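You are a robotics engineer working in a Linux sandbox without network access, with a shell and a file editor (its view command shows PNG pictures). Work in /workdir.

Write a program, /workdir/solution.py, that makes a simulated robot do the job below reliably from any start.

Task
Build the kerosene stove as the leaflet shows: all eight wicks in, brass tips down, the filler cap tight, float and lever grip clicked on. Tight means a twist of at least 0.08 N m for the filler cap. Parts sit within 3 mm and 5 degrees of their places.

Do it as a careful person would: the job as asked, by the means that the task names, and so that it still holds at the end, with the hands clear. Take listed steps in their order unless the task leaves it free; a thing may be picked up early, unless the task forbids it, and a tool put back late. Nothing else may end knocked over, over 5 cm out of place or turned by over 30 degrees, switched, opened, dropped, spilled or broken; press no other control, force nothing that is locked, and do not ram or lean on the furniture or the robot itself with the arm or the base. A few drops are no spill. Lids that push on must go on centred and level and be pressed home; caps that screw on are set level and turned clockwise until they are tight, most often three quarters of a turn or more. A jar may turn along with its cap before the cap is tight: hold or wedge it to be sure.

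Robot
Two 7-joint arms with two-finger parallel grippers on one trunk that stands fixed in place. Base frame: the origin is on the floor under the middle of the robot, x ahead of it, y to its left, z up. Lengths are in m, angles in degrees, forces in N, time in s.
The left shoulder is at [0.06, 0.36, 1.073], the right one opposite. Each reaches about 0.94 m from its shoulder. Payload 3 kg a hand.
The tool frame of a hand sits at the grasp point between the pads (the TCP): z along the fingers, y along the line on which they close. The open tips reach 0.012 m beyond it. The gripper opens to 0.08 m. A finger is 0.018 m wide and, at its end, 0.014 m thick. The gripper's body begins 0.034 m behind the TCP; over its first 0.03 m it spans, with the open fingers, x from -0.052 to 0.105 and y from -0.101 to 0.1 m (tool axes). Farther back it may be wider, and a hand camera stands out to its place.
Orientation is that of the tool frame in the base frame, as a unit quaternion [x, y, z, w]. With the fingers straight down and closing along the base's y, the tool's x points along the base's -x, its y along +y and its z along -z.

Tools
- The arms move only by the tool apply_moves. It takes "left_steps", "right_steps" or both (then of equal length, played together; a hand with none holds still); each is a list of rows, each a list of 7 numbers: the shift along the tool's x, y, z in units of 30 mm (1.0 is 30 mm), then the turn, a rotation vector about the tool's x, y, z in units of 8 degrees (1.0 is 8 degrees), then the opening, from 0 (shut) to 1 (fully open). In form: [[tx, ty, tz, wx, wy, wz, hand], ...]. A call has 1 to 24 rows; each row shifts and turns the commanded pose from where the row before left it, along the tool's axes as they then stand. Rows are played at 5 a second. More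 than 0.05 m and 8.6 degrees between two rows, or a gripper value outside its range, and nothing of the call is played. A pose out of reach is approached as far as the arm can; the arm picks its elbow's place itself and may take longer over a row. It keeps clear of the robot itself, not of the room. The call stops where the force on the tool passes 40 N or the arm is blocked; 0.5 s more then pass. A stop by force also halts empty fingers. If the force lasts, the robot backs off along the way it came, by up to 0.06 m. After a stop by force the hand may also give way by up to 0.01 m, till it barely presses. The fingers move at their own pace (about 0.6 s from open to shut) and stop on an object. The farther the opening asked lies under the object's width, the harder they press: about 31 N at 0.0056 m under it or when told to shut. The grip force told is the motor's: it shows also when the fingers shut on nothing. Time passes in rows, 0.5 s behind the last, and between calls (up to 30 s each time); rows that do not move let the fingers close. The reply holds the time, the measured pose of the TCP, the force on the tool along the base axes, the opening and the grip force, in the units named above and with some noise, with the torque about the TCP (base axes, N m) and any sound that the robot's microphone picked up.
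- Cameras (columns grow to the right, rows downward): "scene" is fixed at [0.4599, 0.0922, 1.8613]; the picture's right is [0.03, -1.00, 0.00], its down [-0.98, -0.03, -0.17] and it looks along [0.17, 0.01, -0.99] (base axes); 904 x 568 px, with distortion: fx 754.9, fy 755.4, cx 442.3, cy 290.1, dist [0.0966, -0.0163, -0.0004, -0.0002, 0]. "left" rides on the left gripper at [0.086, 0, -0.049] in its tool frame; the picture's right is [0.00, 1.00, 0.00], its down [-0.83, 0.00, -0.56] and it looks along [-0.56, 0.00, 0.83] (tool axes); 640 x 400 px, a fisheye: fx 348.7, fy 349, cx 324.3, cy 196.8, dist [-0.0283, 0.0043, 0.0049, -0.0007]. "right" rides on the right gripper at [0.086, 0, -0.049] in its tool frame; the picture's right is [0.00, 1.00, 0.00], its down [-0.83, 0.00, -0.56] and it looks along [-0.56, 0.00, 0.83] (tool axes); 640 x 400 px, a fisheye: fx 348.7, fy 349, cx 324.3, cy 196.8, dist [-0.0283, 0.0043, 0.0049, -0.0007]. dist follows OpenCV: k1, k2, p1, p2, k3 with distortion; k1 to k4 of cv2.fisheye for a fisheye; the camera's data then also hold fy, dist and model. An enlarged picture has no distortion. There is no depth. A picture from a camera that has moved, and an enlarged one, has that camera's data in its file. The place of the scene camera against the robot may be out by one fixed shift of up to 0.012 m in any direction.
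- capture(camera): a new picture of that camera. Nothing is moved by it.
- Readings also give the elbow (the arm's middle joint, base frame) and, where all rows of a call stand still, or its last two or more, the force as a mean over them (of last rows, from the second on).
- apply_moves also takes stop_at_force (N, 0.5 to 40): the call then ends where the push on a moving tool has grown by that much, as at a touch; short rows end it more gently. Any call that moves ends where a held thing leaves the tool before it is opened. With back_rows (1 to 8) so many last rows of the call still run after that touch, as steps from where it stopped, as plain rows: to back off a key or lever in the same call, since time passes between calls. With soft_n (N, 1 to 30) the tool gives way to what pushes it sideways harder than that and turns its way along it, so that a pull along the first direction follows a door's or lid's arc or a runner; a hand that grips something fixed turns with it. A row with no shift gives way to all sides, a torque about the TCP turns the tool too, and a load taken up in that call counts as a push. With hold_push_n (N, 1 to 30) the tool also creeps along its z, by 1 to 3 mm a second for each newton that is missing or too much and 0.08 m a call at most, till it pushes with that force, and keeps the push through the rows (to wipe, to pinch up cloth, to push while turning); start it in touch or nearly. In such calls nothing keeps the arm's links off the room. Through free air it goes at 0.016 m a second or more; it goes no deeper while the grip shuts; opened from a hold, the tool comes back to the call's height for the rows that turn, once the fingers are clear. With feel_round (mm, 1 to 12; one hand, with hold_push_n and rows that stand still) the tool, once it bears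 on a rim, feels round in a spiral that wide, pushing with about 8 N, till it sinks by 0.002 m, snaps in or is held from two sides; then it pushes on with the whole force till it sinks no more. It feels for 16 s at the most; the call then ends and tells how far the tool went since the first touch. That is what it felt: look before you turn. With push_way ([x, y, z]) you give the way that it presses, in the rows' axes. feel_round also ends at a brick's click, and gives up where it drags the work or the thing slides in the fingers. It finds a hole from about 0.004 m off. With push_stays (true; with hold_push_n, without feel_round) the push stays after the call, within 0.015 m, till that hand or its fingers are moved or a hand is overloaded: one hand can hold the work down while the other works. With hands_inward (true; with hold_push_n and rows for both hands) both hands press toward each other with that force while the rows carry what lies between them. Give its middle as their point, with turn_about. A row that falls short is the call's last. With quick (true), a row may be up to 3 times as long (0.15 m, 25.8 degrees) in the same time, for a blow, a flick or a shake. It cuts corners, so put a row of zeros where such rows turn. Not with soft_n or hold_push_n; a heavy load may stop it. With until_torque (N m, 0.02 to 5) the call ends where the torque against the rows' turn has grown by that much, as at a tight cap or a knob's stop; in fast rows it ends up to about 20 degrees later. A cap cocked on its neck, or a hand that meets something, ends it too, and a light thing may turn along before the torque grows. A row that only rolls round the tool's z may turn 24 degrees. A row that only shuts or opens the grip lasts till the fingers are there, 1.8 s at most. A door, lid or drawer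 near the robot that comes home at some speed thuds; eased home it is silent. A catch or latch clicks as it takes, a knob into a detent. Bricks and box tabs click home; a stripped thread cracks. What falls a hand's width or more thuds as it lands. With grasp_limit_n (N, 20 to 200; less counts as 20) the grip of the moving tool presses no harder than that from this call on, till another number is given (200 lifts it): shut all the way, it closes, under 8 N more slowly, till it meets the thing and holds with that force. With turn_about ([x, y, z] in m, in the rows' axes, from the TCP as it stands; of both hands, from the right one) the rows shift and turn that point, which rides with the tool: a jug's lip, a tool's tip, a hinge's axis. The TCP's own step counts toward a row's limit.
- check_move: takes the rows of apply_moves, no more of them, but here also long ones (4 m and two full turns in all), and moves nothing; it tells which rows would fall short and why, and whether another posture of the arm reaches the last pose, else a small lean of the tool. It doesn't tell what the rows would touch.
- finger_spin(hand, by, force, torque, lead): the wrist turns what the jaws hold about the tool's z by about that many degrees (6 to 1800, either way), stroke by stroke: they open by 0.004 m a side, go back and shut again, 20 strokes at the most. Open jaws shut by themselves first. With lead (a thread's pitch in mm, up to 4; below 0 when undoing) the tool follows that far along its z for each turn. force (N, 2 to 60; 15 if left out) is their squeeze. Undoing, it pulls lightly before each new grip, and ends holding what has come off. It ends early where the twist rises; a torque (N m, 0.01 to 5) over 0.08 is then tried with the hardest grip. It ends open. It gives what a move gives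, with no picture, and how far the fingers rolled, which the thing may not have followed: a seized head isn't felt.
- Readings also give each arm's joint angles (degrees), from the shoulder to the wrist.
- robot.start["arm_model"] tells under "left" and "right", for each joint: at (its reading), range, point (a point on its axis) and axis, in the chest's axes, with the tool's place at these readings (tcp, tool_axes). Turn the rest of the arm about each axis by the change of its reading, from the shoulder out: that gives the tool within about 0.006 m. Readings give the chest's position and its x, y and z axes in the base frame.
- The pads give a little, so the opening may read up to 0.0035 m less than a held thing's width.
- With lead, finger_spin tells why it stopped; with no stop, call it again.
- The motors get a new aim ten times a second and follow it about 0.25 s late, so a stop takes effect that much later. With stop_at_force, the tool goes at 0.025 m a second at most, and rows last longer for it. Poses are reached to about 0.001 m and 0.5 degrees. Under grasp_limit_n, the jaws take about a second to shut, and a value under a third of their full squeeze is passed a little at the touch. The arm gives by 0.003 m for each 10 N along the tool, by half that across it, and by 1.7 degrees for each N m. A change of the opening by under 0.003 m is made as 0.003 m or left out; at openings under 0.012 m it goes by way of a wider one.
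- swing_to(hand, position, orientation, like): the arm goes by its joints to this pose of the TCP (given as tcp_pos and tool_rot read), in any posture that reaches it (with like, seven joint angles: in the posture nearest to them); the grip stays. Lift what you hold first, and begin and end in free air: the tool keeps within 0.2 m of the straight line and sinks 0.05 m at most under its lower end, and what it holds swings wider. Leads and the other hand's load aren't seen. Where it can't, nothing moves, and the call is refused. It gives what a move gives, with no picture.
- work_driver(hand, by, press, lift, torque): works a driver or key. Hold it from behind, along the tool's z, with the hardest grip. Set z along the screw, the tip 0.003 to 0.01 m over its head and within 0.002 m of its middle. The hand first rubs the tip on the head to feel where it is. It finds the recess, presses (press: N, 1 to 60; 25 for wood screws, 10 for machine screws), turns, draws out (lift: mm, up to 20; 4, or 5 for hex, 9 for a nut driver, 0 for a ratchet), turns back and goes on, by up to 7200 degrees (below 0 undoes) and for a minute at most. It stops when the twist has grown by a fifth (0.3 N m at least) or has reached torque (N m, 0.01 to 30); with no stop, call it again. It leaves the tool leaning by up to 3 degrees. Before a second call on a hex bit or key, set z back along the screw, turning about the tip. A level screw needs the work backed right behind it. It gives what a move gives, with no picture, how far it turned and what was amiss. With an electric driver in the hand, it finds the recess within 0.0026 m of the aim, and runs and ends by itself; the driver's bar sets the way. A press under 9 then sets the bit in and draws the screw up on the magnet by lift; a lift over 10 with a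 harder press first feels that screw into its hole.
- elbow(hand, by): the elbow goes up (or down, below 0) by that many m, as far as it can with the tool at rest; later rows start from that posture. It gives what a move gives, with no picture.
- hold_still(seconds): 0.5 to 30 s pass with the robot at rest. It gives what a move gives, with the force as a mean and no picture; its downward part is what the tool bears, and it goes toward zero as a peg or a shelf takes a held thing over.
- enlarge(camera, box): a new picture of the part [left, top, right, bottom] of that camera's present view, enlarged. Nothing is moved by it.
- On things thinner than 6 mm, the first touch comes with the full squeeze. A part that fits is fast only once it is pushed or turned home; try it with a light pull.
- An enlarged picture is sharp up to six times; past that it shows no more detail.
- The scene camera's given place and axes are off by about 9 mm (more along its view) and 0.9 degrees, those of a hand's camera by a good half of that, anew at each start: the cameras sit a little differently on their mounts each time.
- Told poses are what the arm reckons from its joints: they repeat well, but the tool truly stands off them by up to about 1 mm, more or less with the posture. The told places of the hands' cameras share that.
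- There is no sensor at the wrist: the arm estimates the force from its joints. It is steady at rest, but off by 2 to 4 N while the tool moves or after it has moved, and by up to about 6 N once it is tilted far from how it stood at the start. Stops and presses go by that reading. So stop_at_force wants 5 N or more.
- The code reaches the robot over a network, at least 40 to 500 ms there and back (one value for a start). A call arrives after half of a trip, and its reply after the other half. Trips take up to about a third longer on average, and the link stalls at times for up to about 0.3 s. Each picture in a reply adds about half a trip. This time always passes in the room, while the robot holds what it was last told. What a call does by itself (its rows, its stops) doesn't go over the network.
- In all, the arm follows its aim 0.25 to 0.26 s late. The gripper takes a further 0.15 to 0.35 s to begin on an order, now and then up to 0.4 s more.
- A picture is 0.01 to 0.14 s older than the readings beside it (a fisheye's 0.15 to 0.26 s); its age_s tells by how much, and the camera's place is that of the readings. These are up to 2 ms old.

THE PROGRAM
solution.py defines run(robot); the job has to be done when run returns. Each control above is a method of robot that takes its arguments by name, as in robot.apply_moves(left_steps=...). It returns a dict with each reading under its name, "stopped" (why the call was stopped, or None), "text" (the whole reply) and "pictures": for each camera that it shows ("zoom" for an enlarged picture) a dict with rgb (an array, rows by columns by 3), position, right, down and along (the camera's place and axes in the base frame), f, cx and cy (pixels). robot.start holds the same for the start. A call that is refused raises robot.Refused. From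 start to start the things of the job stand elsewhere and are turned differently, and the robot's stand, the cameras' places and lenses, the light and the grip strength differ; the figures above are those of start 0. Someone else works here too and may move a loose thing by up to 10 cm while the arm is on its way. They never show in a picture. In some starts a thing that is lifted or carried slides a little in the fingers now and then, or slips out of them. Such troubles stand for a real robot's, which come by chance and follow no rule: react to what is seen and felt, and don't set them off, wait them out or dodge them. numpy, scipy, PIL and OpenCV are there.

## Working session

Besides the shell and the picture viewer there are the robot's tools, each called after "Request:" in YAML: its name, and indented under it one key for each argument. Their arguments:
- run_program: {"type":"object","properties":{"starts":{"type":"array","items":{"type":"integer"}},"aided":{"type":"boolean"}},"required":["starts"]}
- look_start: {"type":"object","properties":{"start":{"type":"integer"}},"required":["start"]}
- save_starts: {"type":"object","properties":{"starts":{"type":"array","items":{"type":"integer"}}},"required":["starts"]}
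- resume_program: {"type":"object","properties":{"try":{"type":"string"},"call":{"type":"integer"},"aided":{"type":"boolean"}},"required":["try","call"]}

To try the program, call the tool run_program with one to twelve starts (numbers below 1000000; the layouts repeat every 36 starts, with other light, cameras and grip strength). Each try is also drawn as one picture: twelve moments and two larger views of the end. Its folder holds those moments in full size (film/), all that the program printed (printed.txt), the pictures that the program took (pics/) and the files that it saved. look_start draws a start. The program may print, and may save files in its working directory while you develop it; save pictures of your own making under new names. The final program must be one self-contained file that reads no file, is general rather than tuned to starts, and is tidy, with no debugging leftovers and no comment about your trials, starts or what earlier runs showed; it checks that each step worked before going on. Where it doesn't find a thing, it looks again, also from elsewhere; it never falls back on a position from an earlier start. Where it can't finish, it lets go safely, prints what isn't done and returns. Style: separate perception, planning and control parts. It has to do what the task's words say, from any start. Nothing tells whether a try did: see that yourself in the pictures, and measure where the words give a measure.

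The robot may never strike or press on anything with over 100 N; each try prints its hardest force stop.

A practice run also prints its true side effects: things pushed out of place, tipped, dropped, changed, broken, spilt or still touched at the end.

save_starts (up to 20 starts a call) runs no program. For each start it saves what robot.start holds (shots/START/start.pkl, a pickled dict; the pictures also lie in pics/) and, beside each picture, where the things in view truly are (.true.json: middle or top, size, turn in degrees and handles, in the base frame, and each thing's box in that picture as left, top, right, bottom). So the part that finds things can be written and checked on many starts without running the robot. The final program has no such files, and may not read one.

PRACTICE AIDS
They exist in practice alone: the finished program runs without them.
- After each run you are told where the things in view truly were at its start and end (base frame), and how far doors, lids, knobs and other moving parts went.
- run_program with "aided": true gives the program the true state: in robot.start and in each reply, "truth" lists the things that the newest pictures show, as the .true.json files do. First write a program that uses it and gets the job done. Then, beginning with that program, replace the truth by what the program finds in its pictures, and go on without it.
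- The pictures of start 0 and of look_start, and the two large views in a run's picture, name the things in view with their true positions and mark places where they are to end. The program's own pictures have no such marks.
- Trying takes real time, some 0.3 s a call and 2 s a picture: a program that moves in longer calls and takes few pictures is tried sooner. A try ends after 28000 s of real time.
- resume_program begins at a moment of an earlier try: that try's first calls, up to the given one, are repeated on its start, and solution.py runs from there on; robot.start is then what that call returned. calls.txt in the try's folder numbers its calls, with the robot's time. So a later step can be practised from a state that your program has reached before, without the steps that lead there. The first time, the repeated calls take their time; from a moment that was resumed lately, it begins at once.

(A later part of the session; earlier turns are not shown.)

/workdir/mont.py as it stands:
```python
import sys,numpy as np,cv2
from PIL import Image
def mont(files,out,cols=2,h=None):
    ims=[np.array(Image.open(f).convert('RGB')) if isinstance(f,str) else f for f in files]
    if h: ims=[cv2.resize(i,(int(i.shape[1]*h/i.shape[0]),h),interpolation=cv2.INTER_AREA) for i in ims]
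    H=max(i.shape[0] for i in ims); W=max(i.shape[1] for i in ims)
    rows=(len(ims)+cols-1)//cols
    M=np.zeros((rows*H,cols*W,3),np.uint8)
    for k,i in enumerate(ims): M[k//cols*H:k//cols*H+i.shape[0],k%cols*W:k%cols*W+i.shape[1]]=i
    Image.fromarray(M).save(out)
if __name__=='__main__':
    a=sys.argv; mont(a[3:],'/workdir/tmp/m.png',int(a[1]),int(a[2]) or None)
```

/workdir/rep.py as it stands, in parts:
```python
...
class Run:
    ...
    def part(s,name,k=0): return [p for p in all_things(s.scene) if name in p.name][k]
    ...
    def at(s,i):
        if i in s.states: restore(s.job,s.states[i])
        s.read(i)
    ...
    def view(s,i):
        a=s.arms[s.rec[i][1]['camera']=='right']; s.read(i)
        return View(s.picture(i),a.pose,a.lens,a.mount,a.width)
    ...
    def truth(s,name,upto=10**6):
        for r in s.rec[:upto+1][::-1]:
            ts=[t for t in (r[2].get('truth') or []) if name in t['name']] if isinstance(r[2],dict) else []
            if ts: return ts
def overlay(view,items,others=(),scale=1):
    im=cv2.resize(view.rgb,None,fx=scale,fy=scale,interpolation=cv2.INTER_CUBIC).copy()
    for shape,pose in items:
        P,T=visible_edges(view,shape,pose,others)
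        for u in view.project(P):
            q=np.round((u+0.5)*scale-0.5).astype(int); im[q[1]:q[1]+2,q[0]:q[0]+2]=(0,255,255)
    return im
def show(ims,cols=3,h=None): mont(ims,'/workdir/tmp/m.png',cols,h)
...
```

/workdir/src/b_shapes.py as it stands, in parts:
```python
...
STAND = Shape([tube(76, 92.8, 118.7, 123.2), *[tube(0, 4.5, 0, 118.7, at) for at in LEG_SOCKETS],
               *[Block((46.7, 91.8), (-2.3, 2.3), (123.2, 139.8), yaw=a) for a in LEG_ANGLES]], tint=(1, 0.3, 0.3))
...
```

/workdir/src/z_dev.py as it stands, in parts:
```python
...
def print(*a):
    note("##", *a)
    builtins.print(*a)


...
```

```bash
cd /workdir && cat > tmp/a.py <<'E'
from rep import *
R=Run('018_start16'); R.at(858); v=R.view(858); p=R.part('stand')
R2=Run('018_start13'); R2.at(825); v2=R2.view(825); p2=R2.part('stand')
show([v.rgb,v2.rgb,overlay(v,[(STAND,p.pose)]),cv2.imread('runs/018_start13/film/11_%s'%sorted(os.listdir('runs/018_start13/film'))[-1][3:])[...,::-1]],2,640)
print(R2.truth('stand'))
for i in (829,830,831,833): print(R2.rec[i][2].get('left_wrist_force'),R2.rec[i][2].get('left_torque'),R2.rec[i][2].get('left_gripper_force'))
for i in (862,863,864,866,867): print(R.rec[i][2].get('left_wrist_force'),R.rec[i][2].get('left_torque'),R.rec[i][2].get('left_gripper_force'))
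E
PYTHONPATH=. python tmp/a.py
```

```text
Traceback (most recent call last):
  File "/workdir/tmp/a.py", line 1, in <module>
    from rep import *
  File "/workdir/rep.py", line 3, in <module>
    import pickle,glob,numpy as np,cv2,sys,types
ModuleNotFoundError: No module named 'cv2'
```

View /workdir/tmp/m.png

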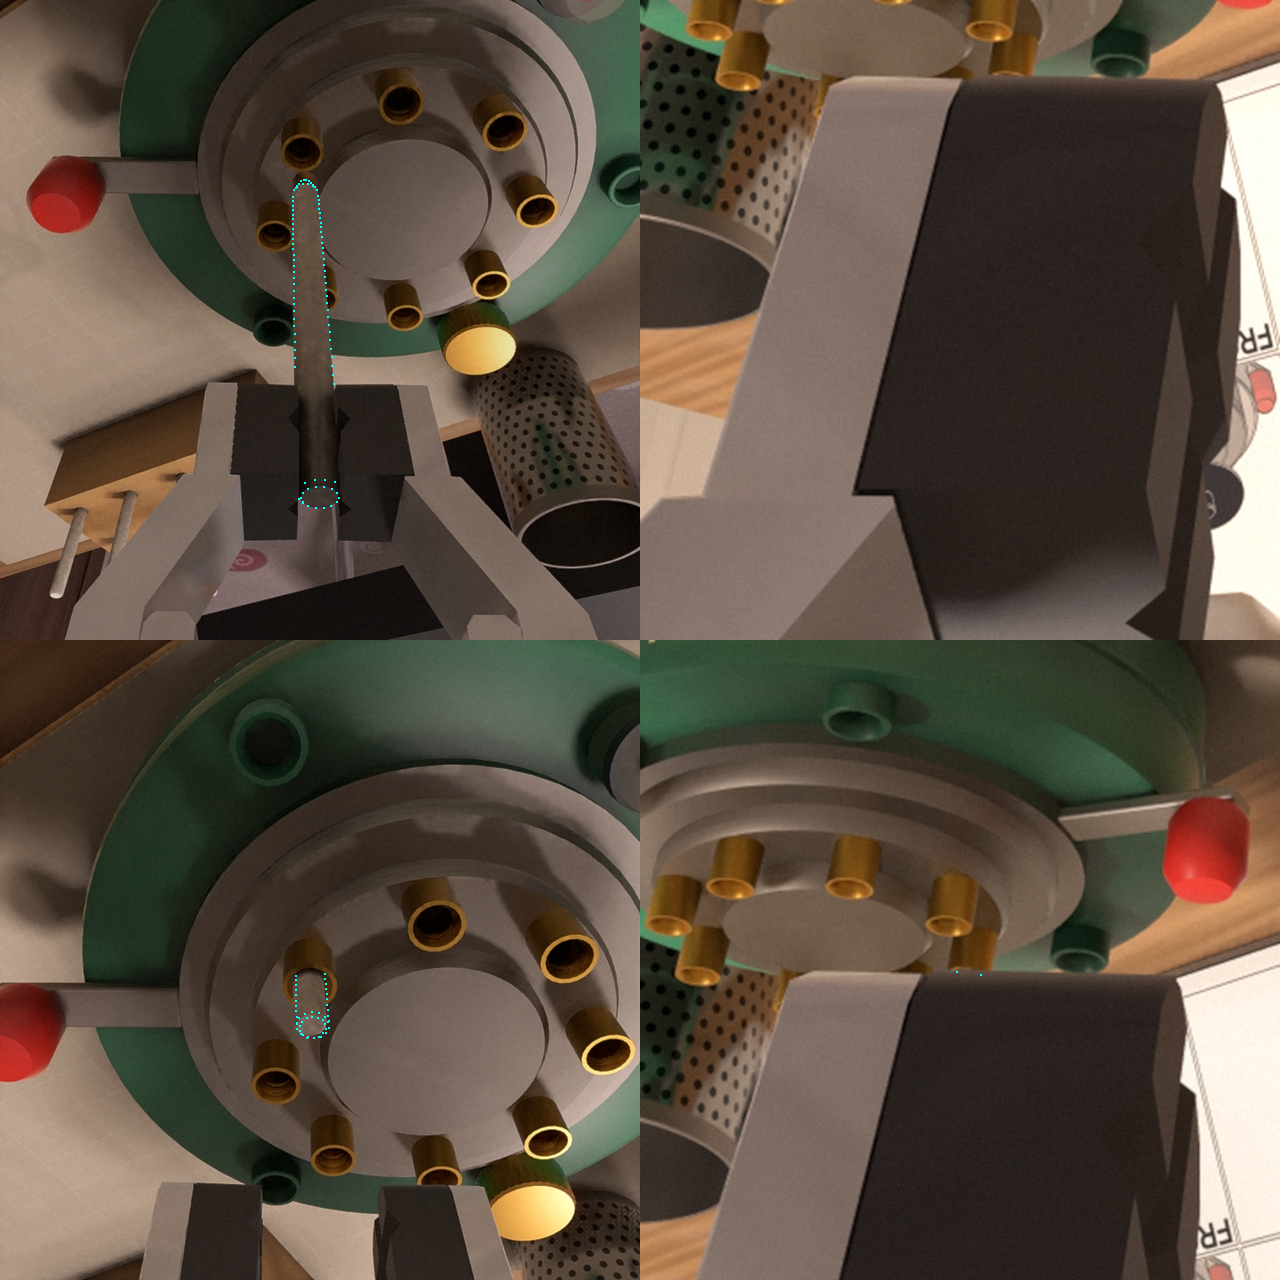

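```bash
cd /workdir && python < tmp/a.py
```

```text
[{'name': 'pot stand', 'centre': [0.754, 0.157, 0.819], 'size': [0.186, 0.184, 0.14], 'yaw': 75.0, 'tilt': 174, 'foot_top_z': [0.74, 0.897]}]
[-0.1, 0.6, 0.3] [-0.01, 0.02, 0.12] 0.1
[-0.7, 0.8, 0.6] [0.13, -0.04, 0.16] 23.7
[-0.7, 2.1, -5.5] [0.12, 0.0, -0.03] 23.6
[-1.2, -0.7, -1.5] [0.4, -0.01, -0.15] 18.1
[-0.3, 0.7, -0.2] [0.1, 0.06, 0.24] 0.1
[-0.3, 0.5, 0.0] [0.3, -0.06, 0.25] 22.5
[-2.0, 1.0, -2.6] [0.32, 0.05, -0.01] 23.3
[-2.2, 0.6, -3.6] [0.09, -0.32, 0.06] 23.3
[-1.1, 0.9, -3.6] [0.15, -0.09, 0.07] 22.3
```

View /workdir/tmp/m.png

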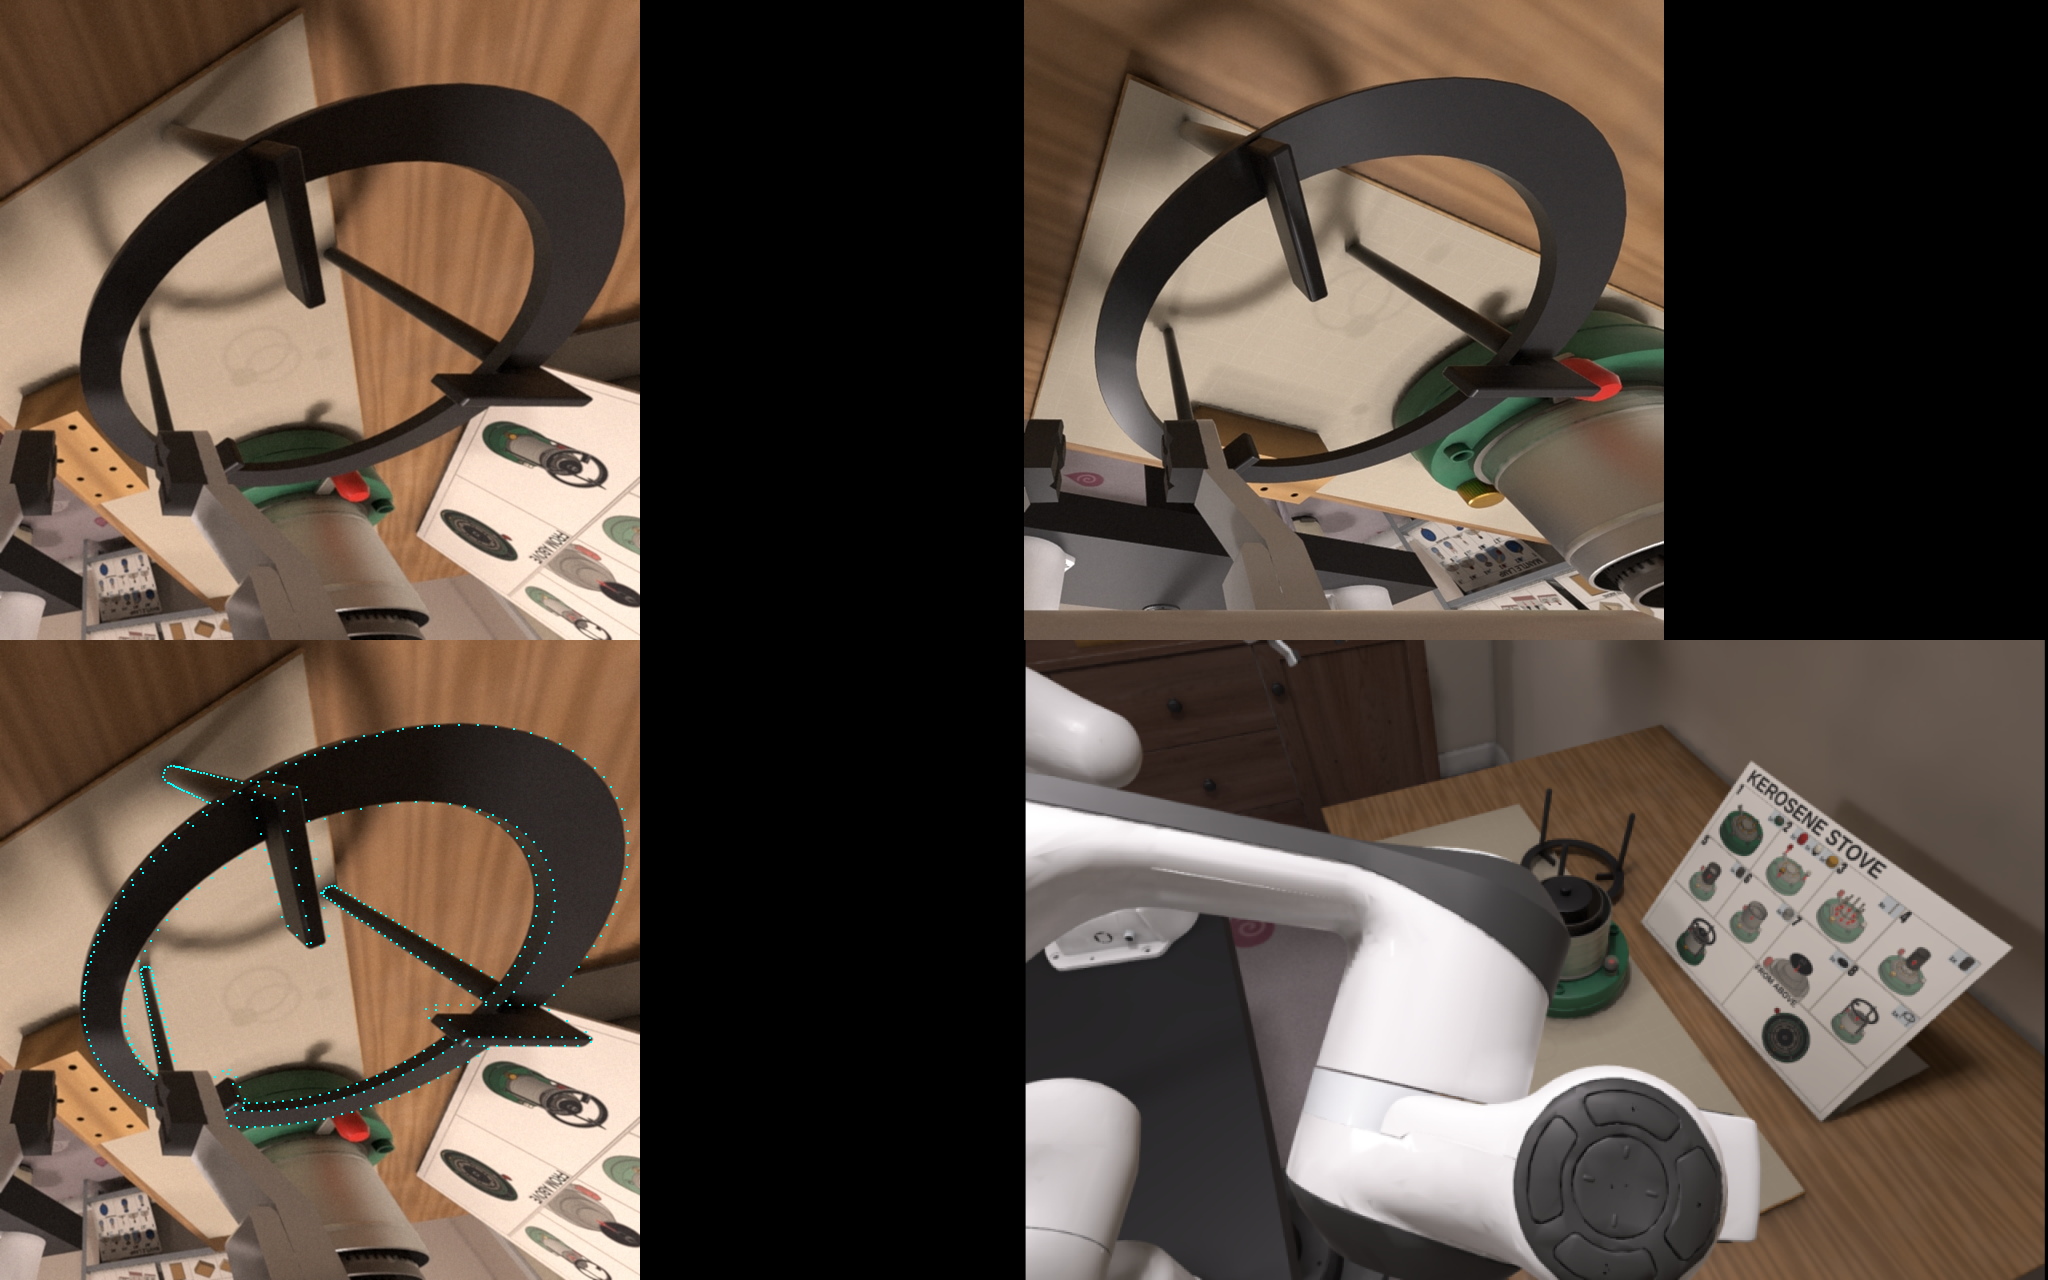

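```bash
cd /workdir && grep -v '^ ' runs/018_start16/log.txt | head -48 | cut -c1-220; echo; grep -v '^ ' runs/018_start13/log.txt | head -62 | cut -c1-220
```

```text
CAL right [-4.0, 2.9, -1.4, 0.5, -0.2, -0.4] [690.1, -79.9, 750.4, 0.0, 0.0, -0.1] 0.2 True
CAL left [-4.3, -3.3, 1.9, 0.5, 0.1, -0.1] [690.5, -79.2, 749.9, 0.0, 0.0, -0.2] 0.6 True
FOUND mat [0.74] [0] [634.2, -81.05, 750.37] 
FOUND wick block [0.78, 0.35, 0.24, 0.47, 0.2, 0.45] [0, 0, 0, 0, 0, 0] [540.14, 124.79, 773.02] 
FOUND pot stand [0.84, 0.17] [0, 0] [723.56, 255.35, 820.27] [true1: err [0.6, -0.6, -0.7] tilt 0 vs 0.0]
FOUND heat jacket [0.82, 0.3] [0, 0] [694.14, -478.35, 791.37] [true1: err [0.1, -0.4, -0.6] tilt 0 vs 0.0]
FOUND outer sleeve [0.86, 0.1] [0, 0] [720.34, -270.89, 793.87] [true1: err [0.3, -0.9, -0.1] tilt 0 vs 0.0]
FOUND flame plate [0.87, 0.47, 0.54, 0.27] [0, 12, 0, 1] [503.5, -363.18, 760.37] [true1: err [0.5, -0.2, -0.6] tilt 0 vs 0.0]
FOUND inner sleeve [0.77, 0.21, 0.26, 0.17] [0, 0, 0, 0] [482.74, -85.05, 795.37] [true1: err [-0.3, -0.1, -0.6] tilt 0 vs 0.0]
VIEWS lever grip [64, 68, 74]
FOUND lever grip [0.88, 0.65, 0.88, 0.88, 0.88, 0.57] [0, 178, 0, 0, 0, 87] [661.77, 70.42, 761.87] [true1: err [-0.2, 0.4, -0.1] tilt 0 vs 0.0]
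VIEWS filler cap [79, 84, 88]
FOUND filler cap [0.66, 0.41, 0.66, 0.66, 0.65, 0.66] [0, 180, 0, 0, 0, 0] [487.3, -271.91, 757.37] [true1: err [0.3, 0.1, -0.6] tilt 0 vs 0.0]
VIEWS float [92, 98, 102]
FOUND float [0.74, 0.74, 0.74, 0.74, 0.74, 0.74] [0, 0, 0, 0, 0, 0] [540.01, -159.91, 765.17] [true1: err [0.0, 0.1, 0.2] tilt 0 vs 0.2]
MOVE lever grip lever grip left 2.7 120/-0>130/0 final=True
CONFIRM lever grip 0.01 () moved [1.9, 3.9, -0.0] by 0.0 yaw 0.0 [true1: err [-75.3, 31.4, -0.1] tilt 0 vs 0.0]
## Taking stock: the lever grip is no longer where it was
VIEWS lever grip [140, 144, 148]
FOUND lever grip [0.83, 0.63, 0.83, 0.83, 0.83, 0.59] [0, 178, 0, 0, 0, 15] [738.52, 43.52, 761.87] [true1: err [-0.5, 0.5, -0.1] tilt 0 vs 0.0]
MOVE lever grip lever grip left 5.1 -75/27>-80/27 final=True
CONFIRM lever grip 0.58 () moved [0.1, 0.4, -0.0] by 0.0 yaw -0.0 [true1: err [-0.4, 0.9, -0.1] tilt 0 vs 0.0]
TANK tank 0.83 () moved [-0.5, 0.6, 0.0] by 0.0 yaw -0.1 
HELD lever grip 0.77 (2,) moved [-0.2, 0.9, -0.1] by 0.4 yaw 0.0 [true1: err [-0.2, 0.6, -0.5] tilt 1 vs 0.8]
PRESSED -2.6 [-6.9, 2.9, 16.0] True
TANK tank 0.83 () moved [-0.1, 0.1, 0.0] by 0.0 yaw -0.0 
SEAT lever grip 0.85 (2,) moved [-0.1, 0.1, -0.2] by 0.6 yaw 139.6 [true1: err [-0.2, 0.5, -0.8] tilt 0 vs 0.7]
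DONE lever grip [-0.11, 0.2, -0.78] 0.74 True
MOVE float float right 2.1 175/10>130/10 final=True
CONFIRM float 0.77 () moved [0.2, 0.2, 0.0] by 0.0 yaw 0.0 [true1: err [0.2, 0.3, 0.2] tilt 0 vs 0.2]
TANK tank 0.79 () moved [0.6, -0.3, -0.0] by 0.0 yaw 0.1 
HELD float 0.61 (2,) moved [-0.4, 0.5, 0.1] by 0.2 yaw 0.0 [true1: err [-0.2, -0.2, 0.0] tilt 1 vs 0.2]
PRESSED -3.8 [-3.8, -0.7, 21.4] True
TANK tank 0.79 () moved [0.3, 0.2, 0.0] by 0.0 yaw 0.0 
SEAT float 0.66 (2,) moved [0.1, 0.3, 1.0] by 0.1 yaw 0.3 [true1: err [0.3, -0.3, 0.1] tilt 0 vs 0.1]
DONE float [0.14, -0.11, 0.06] 0.09 True
MOVE filler cap filler cap left 0.8 35/0>-0/-0 final=True
CONFIRM filler cap 0.6 () moved [-0.7, -0.6, -0.0] by 0.0 yaw -0.0 [true1: err [-0.4, -0.5, -0.6] tilt 0 vs 0.0]
TANK tank 0.77 () moved [-0.2, -0.6, 0.0] by 0.0 yaw -0.1 
HELD filler cap 0.68 (2,) moved [0.4, -0.0, 0.2] by 0.1 yaw -0.0 [true1: err [-0.4, 0.4, 0.0] tilt 0 vs 0.2]
TANK tank 0.78 () moved [0.2, 0.0, 0.0] by 0.0 yaw 0.1 
SEAT filler cap 0.78 (2,) moved [0.0, -0.1, -0.1] by 0.4 yaw -99.6 [true1: err [0.1, 0.2, -0.1] tilt 0 vs 0.4]
DONE filler cap [-0.17, -0.03, 3.94] 0.37 False
TANK tank 0.82 () moved [5.5, -2.0, 0.0] by 0.0 yaw 0.8 
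SEAT filler cap 0.69 (2,) moved [5.4, -3.8, -1.1] by 0.5 yaw 0.8 [true1: err [-0.5, 0.4, -0.2] tilt 0 vs 0.7]
STROKES 210 [-0.23, -0.62, 2.79] 0.73 -0.03 [0.22, 0.17, 0.1]
TANK tank 0.81 () moved [0.1, 0.0, -0.0] by 0.0 yaw 0.4 
SEAT filler cap 0.72 (2,) moved [0.1, 0.2, -1.2] by 0.1 yaw 0.4 [true1: err [-0.3, 0.6, -0.4] tilt 0 vs 0.8]

CAL right [1.2, -0.4, -6.8, -0.7, -0.0, -0.2] [639.7, -29.6, 750.5, 0.0, 0.0, -0.2] 0.28 True
CAL left [3.1, 0.4, -2.0, -0.2, 0.1, 0.1] [639.9, -29.7, 750.6, 0.0, 0.0, -0.3] 0.29 True
FOUND mat [0.78] [0] [585.0, -29.3, 750.52] 
FOUND wick block [0.78, 0.25, 0.21, 0.42, 0.29, 0.25] [0, 0, 0, 0, 0, 0] [489.72, 175.51, 773.17] 
FOUND pot stand [0.82] [0] [685.02, 301.82, 820.42] [true1: err [0.0, -0.2, -0.6] tilt 0 vs 0.0]
FOUND heat jacket [0.8, 0.31] [0, 0] [659.7, -380.0, 791.52] [true1: err [-0.3, 0.0, -0.5] tilt 0 vs 0.0]
FOUND outer sleeve [0.86, 0.16] [0, 0] [669.5, -219.84, 794.02] [true1: err [-0.5, 0.2, 0.0] tilt 0 vs 0.0]
FOUND flame plate [0.88, 0.45, 0.47] [0, 0, 0] [452.71, -356.91, 760.52] [true1: err [-1.3, 1.1, -0.5] tilt 0 vs 0.0]
FOUND inner sleeve [0.82, 0.26, 0.2, 0.13] [0, 2, 0, 0] [479.92, -193.95, 795.52] [true1: err [-1.1, 1.1, -0.5] tilt 0 vs 0.0]
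VIEWS lever grip [63, 69, 73]
FOUND lever grip [0.87, 0.62, 0.87, 0.87, 0.87, 0.87] [0, 178, 0, 0, 0, 0] [417.77, 203.45, 762.02] [true1: err [-0.2, 0.5, 0.0] tilt 0 vs 0.0]
VIEWS filler cap [77, 83, 88]
FOUND filler cap [0.76, 0.45, 0.43, 0.43, 0.76, 0.39] [40, 146, 18, 20, 40, 9] [408.23, 263.81, 754.84] [true1: err [-0.8, 0.8, -0.2] tilt 40 vs 40.0]
VIEWS float [93, 98, 102]
FOUND float [0.73, 0.73, 0.34, 0.26, 0.3, 0.3] [96, 96, 34, 94, 61, 26] [490.88, -125.45, 762.35] [true1: err [-0.1, 0.6, 0.4] tilt 96 vs 96.1]
MOVE lever grip lever grip right 2.8 175/-20>130/-20 final=True
CONFIRM lever grip 0.8 () moved [0.7, -0.2, 0.0] by 0.0 yaw 0.0 [true1: err [0.5, 0.3, 0.0] tilt 0 vs 0.0]
TANK tank 0.64 () moved [-0.1, 0.3, -0.0] by 0.0 yaw 0.2 
HELD lever grip 0.8 (2,) moved [-0.3, 0.3, 0.4] by 0.1 yaw -0.0 [true1: err [-0.3, 0.2, 0.1] tilt 0 vs 0.1]
PRESSED -2.4 [-1.6, -3.8, 16.6] True
TANK tank 0.64 () moved [-0.2, -0.2, -0.0] by 0.0 yaw -0.2 
SEAT lever grip 0.84 (2,) moved [-0.9, 0.6, 0.5] by 0.8 yaw 179.6 [true1: err [-0.8, 0.9, 0.2] tilt 0 vs 0.9]
DONE lever grip [-0.62, 0.78, 0.09] 0.89 True
MOVE float SHOVE left 2.2 [-48.3, 12.94, 0.0] 75/-20 w0.08
CONFIRM float 0.78 () moved [0.2, 0.9, -0.0] by 0.2 yaw 0.2 [true1: err [0.1, 1.4, 0.4] tilt 96 vs 96.1]
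VIEWS float [161, 167, 171]
FOUND float [0.77, 0.77, 0.24, 0.56, 0.21, 0.26] [96, 96, 69, 93, 122, 94] [444.24, -103.16, 762.37] [true1: err [0.2, -0.2, 0.4] tilt 96 vs 96.4]
MOVE float float right 5.2 -132/26>80/26 final=False
CONFIRM float 0.83 () moved [0.2, 0.2, -0.0] by 0.3 yaw -0.3 [true1: err [0.5, 0.0, 0.4] tilt 96 vs 96.4]
HELD float 0.66 (2,) moved [0.1, 0.4, -0.8] by 1.1 yaw -0.2 [true1: err [0.4, 0.5, 1.0] tilt 95 vs 95.2]
VIEWS float [200, 204, 208]
FOUND float [0.75, 0.75, 0.27, 0.19, 0.24, 0.24] [96, 96, 24, 0, 24, 29] [533.64, -434.27, 762.09] [true1: err [-0.4, -0.3, 0.1] tilt 96 vs 95.7]
MOVE float float right 8.1 80/52>-50/-44 final=True
CONFIRM float 0.68 () moved [0.2, -0.2, -0.0] by 0.2 yaw 0.2 [true1: err [-0.2, -0.4, 0.1] tilt 96 vs 95.7]
TANK tank 0.64 () moved [0.4, -0.0, 0.0] by 0.0 yaw 0.1 
HELD float 0.67 (2,) moved [-0.3, 0.3, -0.4] by 0.2 yaw 0.1 [true1: err [-0.1, 0.8, 0.4] tilt 1 vs 0.5]
PRESSED -2.2 [-4.1, -0.7, 17.7] True
TANK tank 0.66 () moved [-0.0, 0.2, 0.0] by 0.0 yaw -0.1 
SEAT float 0.62 (2,) moved [-0.9, 0.4, -0.2] by 0.9 yaw -129.8 [true1: err [-0.8, 0.2, 0.2] tilt 0 vs 1.2]
DONE float [-0.3, 0.44, 0.01] 1.18 True
MOVE filler cap filler cap right 1.7 0/40>180/0 final=True
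CONFIRM filler cap 0.76 () moved [0.1, -0.3, -0.0] by 0.1 yaw 0.1 [true1: err [-0.7, 0.5, -0.2] tilt 40 vs 40.0]
TANK tank 0.79 () moved [0.7, -0.6, 0.0] by 0.0 yaw 0.0 
HELD filler cap 0.68 (2,) moved [0.2, 0.0, -1.2] by 0.3 yaw 0.0 [true1: err [0.3, 0.6, 0.1] tilt 0 vs 0.2]
TANK tank 0.79 () moved [-0.2, -0.1, 0.0] by 0.0 yaw -0.2 
SEAT filler cap 0.79 (2,) moved [0.1, 0.4, -0.0] by 1.0 yaw -0.2 [true1: err [0.2, 0.6, 0.1] tilt 0 vs 0.8]
DONE filler cap [-0.04, 0.04, 3.97] 0.76 False
TANK tank 0.81 () moved [0.1, 0.2, 0.0] by 0.0 yaw -0.0 
SEAT filler cap 0.76 (2,) moved [0.5, -0.1, -1.5] by 0.3 yaw -0.0 [true1: err [0.7, -0.5, -0.4] tilt 0 vs 0.6]
STROKES 195 [0.34, -0.27, 2.5] 0.57 -0.0 [0.16, 0.13, 0.16]
TANK tank 0.81 () moved [0.0, -0.2, 0.0] by 0.0 yaw -0.1 
SEAT filler cap 0.77 (2,) moved [-0.1, -0.1, -1.0] by 0.1 yaw -0.1 [true1: err [0.6, -0.5, -0.4] tilt 0 vs 0.6]
STROKES 390 [0.22, -0.25, 1.49] 0.65 -0.01 [0.19, 0.08, 0.2]
TANK tank 0.81 () moved [0.1, 0.0, 0.0] by 0.0 yaw -0.3 
SEAT filler cap 0.77 (2,) moved [0.0, 0.3, -1.1] by 0.2 yaw -0.3 [true1: err [0.6, -0.2, -0.5] tilt 0 vs 0.5]
STROKES 585 [0.2, -0.37, 0.36] 0.47 -0.04 [0.13, 0.14, 0.09]
TANK tank 0.81 () moved [-0.2, 0.3, 0.0] by 0.0 yaw -0.0 
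SEAT filler cap 0.77 (2,) moved [-0.2, 0.5, -0.7] by 0.2 yaw -0.0 [true1: err [0.4, 0.3, -0.2] tilt 0 vs 0.7]
STROKES 780 [0.15, -0.15, -0.3] 0.66 0.11 [0.15, 0.22, 0.3]
MOVE wick wick right 0.1 150/0>119/0 final=True
CONFIRM wick 0.78 () moved [1.7, -0.7, 0.0] by 0.0 yaw 0.0 [true1: err [0.4, 0.0, -0.6] tilt 0 vs 0.0]
TANK tank 0.81 () moved [-0.4, 0.4, 0.0] by 0.0 yaw 0.0 
```

```bash
cd /workdir && grep -n -A78 'DONE filler cap' runs/018_start16/log.txt | cut -c1-200 | sed 's/q\[[^]]*\]//' | head -64; grep STROKES runs/018_start16/log.txt
```

```text
274:DONE filler cap [-0.17, -0.03, 3.94] 0.37 False
275-  268 apply l  n1 t423.6 [0.606, -0.0787, 0.8517] yaw-0 tilt-0  F[-2.6, -0.1, -1.0] Tz0.13 w0.0359   cpu1.4
276-  270 apply l  n3 t425.0 [0.6058, -0.079, 0.8636] yaw-0 tilt0  F[-0.8, 0.1, -0.9] Tz0.03 w0.0359   
277-  271 apply l  n6 t426.9 [0.6066, -0.0791, 0.8635] yaw35 tilt0  F[-1.8, 0.2, -0.3] Tz0.32 w0.0359   
278-  272 apply l  n3 t428.1 [0.6067, -0.0793, 0.8518] yaw35 tilt0  F[-2.2, -1.4, 0.4] Tz0.16 w0.0359   
279-  273 apply l {'stop_at_force': 12} n1 t428.9 [0.6063, -0.0793, 0.8476] yaw35 tilt0  F[-1.9, -0.9, 0.4] Tz0.02 w0.0359   
280-  274 apply l {'stop_at_force': 12} n3 t430.2 [0.6064, -0.0792, 0.8377] yaw35 tilt0  F[-1.3, -0.4, 1.4] Tz0.13 w0.0359   
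281-  275 apply l {'stop_at_force': 12} n3 t431.4 [0.607, -0.0788, 0.827] yaw35 tilt-0  F[-0.5, 0.0, 1.7] Tz0.11 w0.0359   
282-  276 apply l {'stop_at_force': 12} n3 t432.7 [0.6068, -0.0791, 0.8249] yaw35 tilt0  F[-2.7, 0.4, 6.3] Tz0.15 w0.0354   
283-  277 apply l  n1 t433.5 [0.6063, -0.0792, 0.8206] yaw35 tilt-0  F[-1.3, -1.2, 5.7] Tz0.36 w0.0359   
284-  278 apply l {'grasp_limit_n': 26} n1 t434.7 [0.6065, -0.0792, 0.8208] yaw35 tilt-0  F[-1.8, 0.3, 3.8] Tz0.24 w0.029   
285-  279 apply l  n3 t436.0 [0.6064, -0.0792, 0.8207] yaw21 tilt-0  F[-1.8, 0.7, 3.5] Tz0.29 w0.029   
286-  280 apply l  n3 t437.2 [0.6064, -0.0792, 0.8206] yaw7 tilt-0  F[-2.1, -1.1, 4.0] Tz0.32 w0.029   
287-  281 apply l  n3 t438.4 [0.6064, -0.0792, 0.8205] yaw-7 tilt-0  F[-1.2, -0.6, 3.3] Tz0.16 w0.029   
288-  282 apply l  n3 t439.7 [0.6063, -0.0791, 0.8204] yaw-21 tilt-0  F[-1.7, 0.0, 3.8] Tz0.18 w0.029   
289-  283 apply l  n3 t440.9 [0.6054, -0.0783, 0.8208] yaw-35 tilt-1  F[-5.8, 1.5, 5.5] Tz0.13 w0.0288   
290-  284 apply l {'grasp_limit_n': 200} n1 t442.6 [0.6054, -0.0782, 0.8208] yaw-35 tilt-0  F[-1.8, -0.3, 0.9] Tz0.08 w0.0359   
291-  285 apply l  n11 t445.4 [0.605, -0.0817, 0.8205] yaw35 tilt-0  F[-8.2, -2.0, 0.0] Tz0.06 w0.0356   
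292-  286 apply l {'grasp_limit_n': 26} n1 t446.6 [0.6053, -0.0811, 0.8204] yaw35 tilt-0  F[-6.5, -2.2, 0.2] Tz0.27 w0.0293   
293-  287 apply l  n3 t448.0 [0.6047, -0.0797, 0.8201] yaw21 tilt-0  F[-9.3, 0.7, 1.9] Tz0.41 w0.0293   
294-  288 apply l  n3 t449.3 [0.6049, -0.0793, 0.82] yaw7 tilt-0  F[-11.0, 5.9, 3.8] Tz0.07 w0.0293   
295-  289 apply l  n3 t450.5 [0.6053, -0.0782, 0.82] yaw-7 tilt-0  F[-7.2, 4.7, 2.8] Tz0.02 w0.0293   
296-  290 apply l  n3 t451.8 [0.6064, -0.0782, 0.82] yaw-21 tilt-0  F[-5.4, 4.7, 0.6] Tz0.12 w0.0293   
297-  291 apply l  n3 t453.1 [0.6069, -0.077, 0.8198] yaw-35 tilt0  F[-3.6, 4.4, 0.9] Tz0.25 w0.0293   
298-  292 apply l {'grasp_limit_n': 200} n1 t455.1 [0.6066, -0.0774, 0.8199] yaw-35 tilt0  F[-2.1, -0.9, 1.3] Tz0.34 w0.0359   
299-  293 apply l  n11 t457.9 [0.6077, -0.0819, 0.8227] yaw34 tilt0  F[-0.7, -0.4, 0.4] Tz0.13 w0.0363   
300-  294 apply l {'grasp_limit_n': 26} n1 t459.1 [0.6077, -0.0821, 0.823] yaw34 tilt0  F[-1.3, -2.1, 1.3] Tz0.28 w0.029   
301-  295 apply l  n3 t460.4 [0.6071, -0.081, 0.8228] yaw20 tilt-0  F[-2.0, 2.5, 1.3] Tz0.15 w0.029   
302-  296 apply l  n3 t461.6 [0.6069, -0.0798, 0.8228] yaw7 tilt-0  F[-5.4, 5.8, 2.7] Tz0.13 w0.029   
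303-  297 apply l  n3 t462.9 [0.607, -0.0793, 0.8227] yaw-7 tilt-0  F[-5.8, 6.4, 4.0] Tz0.04 w0.029   
304-  298 apply l  n3 t464.2 [0.6075, -0.0788, 0.8226] yaw-22 tilt-0  F[-3.8, 7.0, 2.7] Tz0.12 w0.029   
305-  299 apply l  n3 t465.4 [0.6076, -0.0797, 0.8229] yaw-36 tilt-0  F[-3.4, 4.8, 3.0] Tz0.08 w0.029   
306-  300 apply l {'grasp_limit_n': 200} n1 t467.4 [0.6075, -0.0796, 0.8229] yaw-36 tilt-0  F[-1.3, -0.8, 1.4] Tz0.01 w0.0361   
307-  301 apply l  n4 t468.8 [0.6071, -0.0818, 0.8514] yaw-36 tilt-0  F[-1.5, 0.5, 0.0] Tz0.19 w0.0361   
308-  303 enlar l {'box': [0, 0, 520, 400]}    
309-TANK tank 0.82 () moved [5.5, -2.0, 0.0] by 0.0 yaw 0.8 
310-  304 enlar l {'box': [260, 200, 396, 336]}    
311-  305 enlar r {'box': [240, 131, 384, 274]}    
312-  306 enlar r {'box': [340, 179, 368, 207]}    
313-  LIKELIEST [0.56, 0.69]
314-SEAT filler cap 0.69 (2,) moved [5.4, -3.8, -1.1] by 0.5 yaw 0.8 [true1: err [-0.5, 0.4, -0.2] tilt 0 vs 0.7]
315-STROKES 210 [-0.23, -0.62, 2.79] 0.73 -0.03 [0.22, 0.17, 0.1]
316-  307 apply l  n1 t473.0 [0.6071, -0.0817, 0.8513] yaw-36 tilt-0  F[-1.6, 0.5, -0.1] Tz0.18 w0.0361   cpu1.1
317-  309 apply l  n3 t474.4 [0.6072, -0.0817, 0.8628] yaw-36 tilt-0  F[-1.4, -1.0, 0.2] Tz0.01 w0.0361   
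318-  310 apply l  n11 t477.3 [0.6122, -0.0814, 0.8623] yaw35 tilt-0  F[-0.8, -0.1, 0.0] Tz0.21 w0.0361   
319-  311 apply l  n3 t478.6 [0.6122, -0.0822, 0.8504] yaw35 tilt-0  F[-0.6, 0.4, 0.5] Tz0.28 w0.0361   
320-  312 apply l {'stop_at_force': 12} n1 t479.4 [0.6126, -0.0819, 0.8466] yaw35 tilt-0  F[-2.0, -0.2, 1.3] Tz-0.02 w0.0361   
321-  313 apply l {'stop_at_force': 12} n3 t480.6 [0.6117, -0.0828, 0.8366] yaw35 tilt0  F[-0.2, -1.1, 0.7] Tz0.08 w0.0361   
322-  314 apply l {'stop_at_force': 12} n3 t481.9 [0.6119, -0.0827, 0.8271] yaw35 tilt-0  F[-0.3, -0.2, 1.8] Tz0.02 w0.0361   
323-  315 apply l {'stop_at_force': 12} n3 t483.1 [0.6127, -0.0819, 0.8216] yaw35 tilt0  F[-0.7, 0.0, 0.4] Tz0.3 w0.0361   
324-  316 apply l  n1 t483.9 [0.6114, -0.0824, 0.8216] yaw35 tilt-0  F[-1.5, -0.3, 0.7] Tz0.2 w0.0361   
325-  317 apply l {'grasp_limit_n': 26} n1 t485.2 [0.6115, -0.0824, 0.8218] yaw35 tilt-0  F[-1.3, -0.9, 1.1] Tz0.26 w0.0288   
326-  318 apply l  n3 t486.4 [0.6115, -0.0823, 0.8218] yaw22 tilt-0  F[-1.4, 0.8, 0.3] Tz0.17 w0.0288   
327-  319 apply l  n3 t487.6 [0.6115, -0.0822, 0.8217] yaw9 tilt-0  F[-0.8, 0.1, 0.5] Tz0.05 w0.0288   
328-  320 apply l  n3 t488.9 [0.6114, -0.0821, 0.8216] yaw-4 tilt0  F[-2.3, 0.0, 1.0] Tz0.15 w0.0286   
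329-  321 apply l  n3 t490.1 [0.6114, -0.082, 0.8215] yaw-17 tilt0  F[-2.0, -0.5, 1.0] Tz0.15 w0.0286   
330-  322 apply l  n3 t491.3 [0.6114, -0.0819, 0.8214] yaw-30 tilt0  F[-1.3, -0.1, 0.9] Tz0.15 w0.0286   
331-  323 apply l {'grasp_limit_n': 200} n1 t492.9 [0.6114, -0.0819, 0.8214] yaw-30 tilt0  F[-1.2, -0.1, 0.6] Tz0.15 w0.0356   
332-  324 apply l  n10 t495.5 [0.6124, -0.083, 0.8224] yaw35 tilt-0  F[-1.5, 0.0, -0.3] Tz0.17 w0.0356   
333-  325 apply l {'grasp_limit_n': 26} n1 t496.6 [0.6122, -0.0826, 0.8224] yaw35 tilt-0  F[-2.1, 1.0, 0.1] Tz0.2 w0.0288   
334-  326 apply l  n3 t497.8 [0.6122, -0.0826, 0.8223] yaw22 tilt-0  F[-5.0, 1.5, 0.7] Tz0.15 w0.0288   
335-  327 apply l  n3 t499.0 [0.6121, -0.0826, 0.8222] yaw9 tilt-0  F[-4.1, 1.7, 0.6] Tz0.1 w0.0288   
336-  328 apply l  n3 t500.3 [0.6121, -0.0826, 0.8221] yaw-4 tilt-0  F[-4.1, 0.9, 1.0] Tz0.2 w0.0288   
337-  329 apply l  n3 t501.5 [0.6122, -0.0826, 0.8221] yaw-17 tilt-0  F[-5.0, 0.2, 2.3] Tz0.17 w0.0288   
STROKES 210 [-0.23, -0.62, 2.79] 0.73 -0.03 [0.22, 0.17, 0.1]
STROKES 405 [-0.18, 0.06, 1.61] 0.76 -0.01 [0.13, 0.15, 0.12]
STROKES 600 [-0.15, -0.09, 0.63] 0.75 -0.04 [0.08, 0.08, 0.13]
STROKES 795 [-0.1, -0.03, 0.02] 0.8 0.04 [0.17, 0.16, 0.21]
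STROKES 990 [-0.14, -0.02, -0.01] 0.64 0.2 [0.27, 0.38, 0.32]
```

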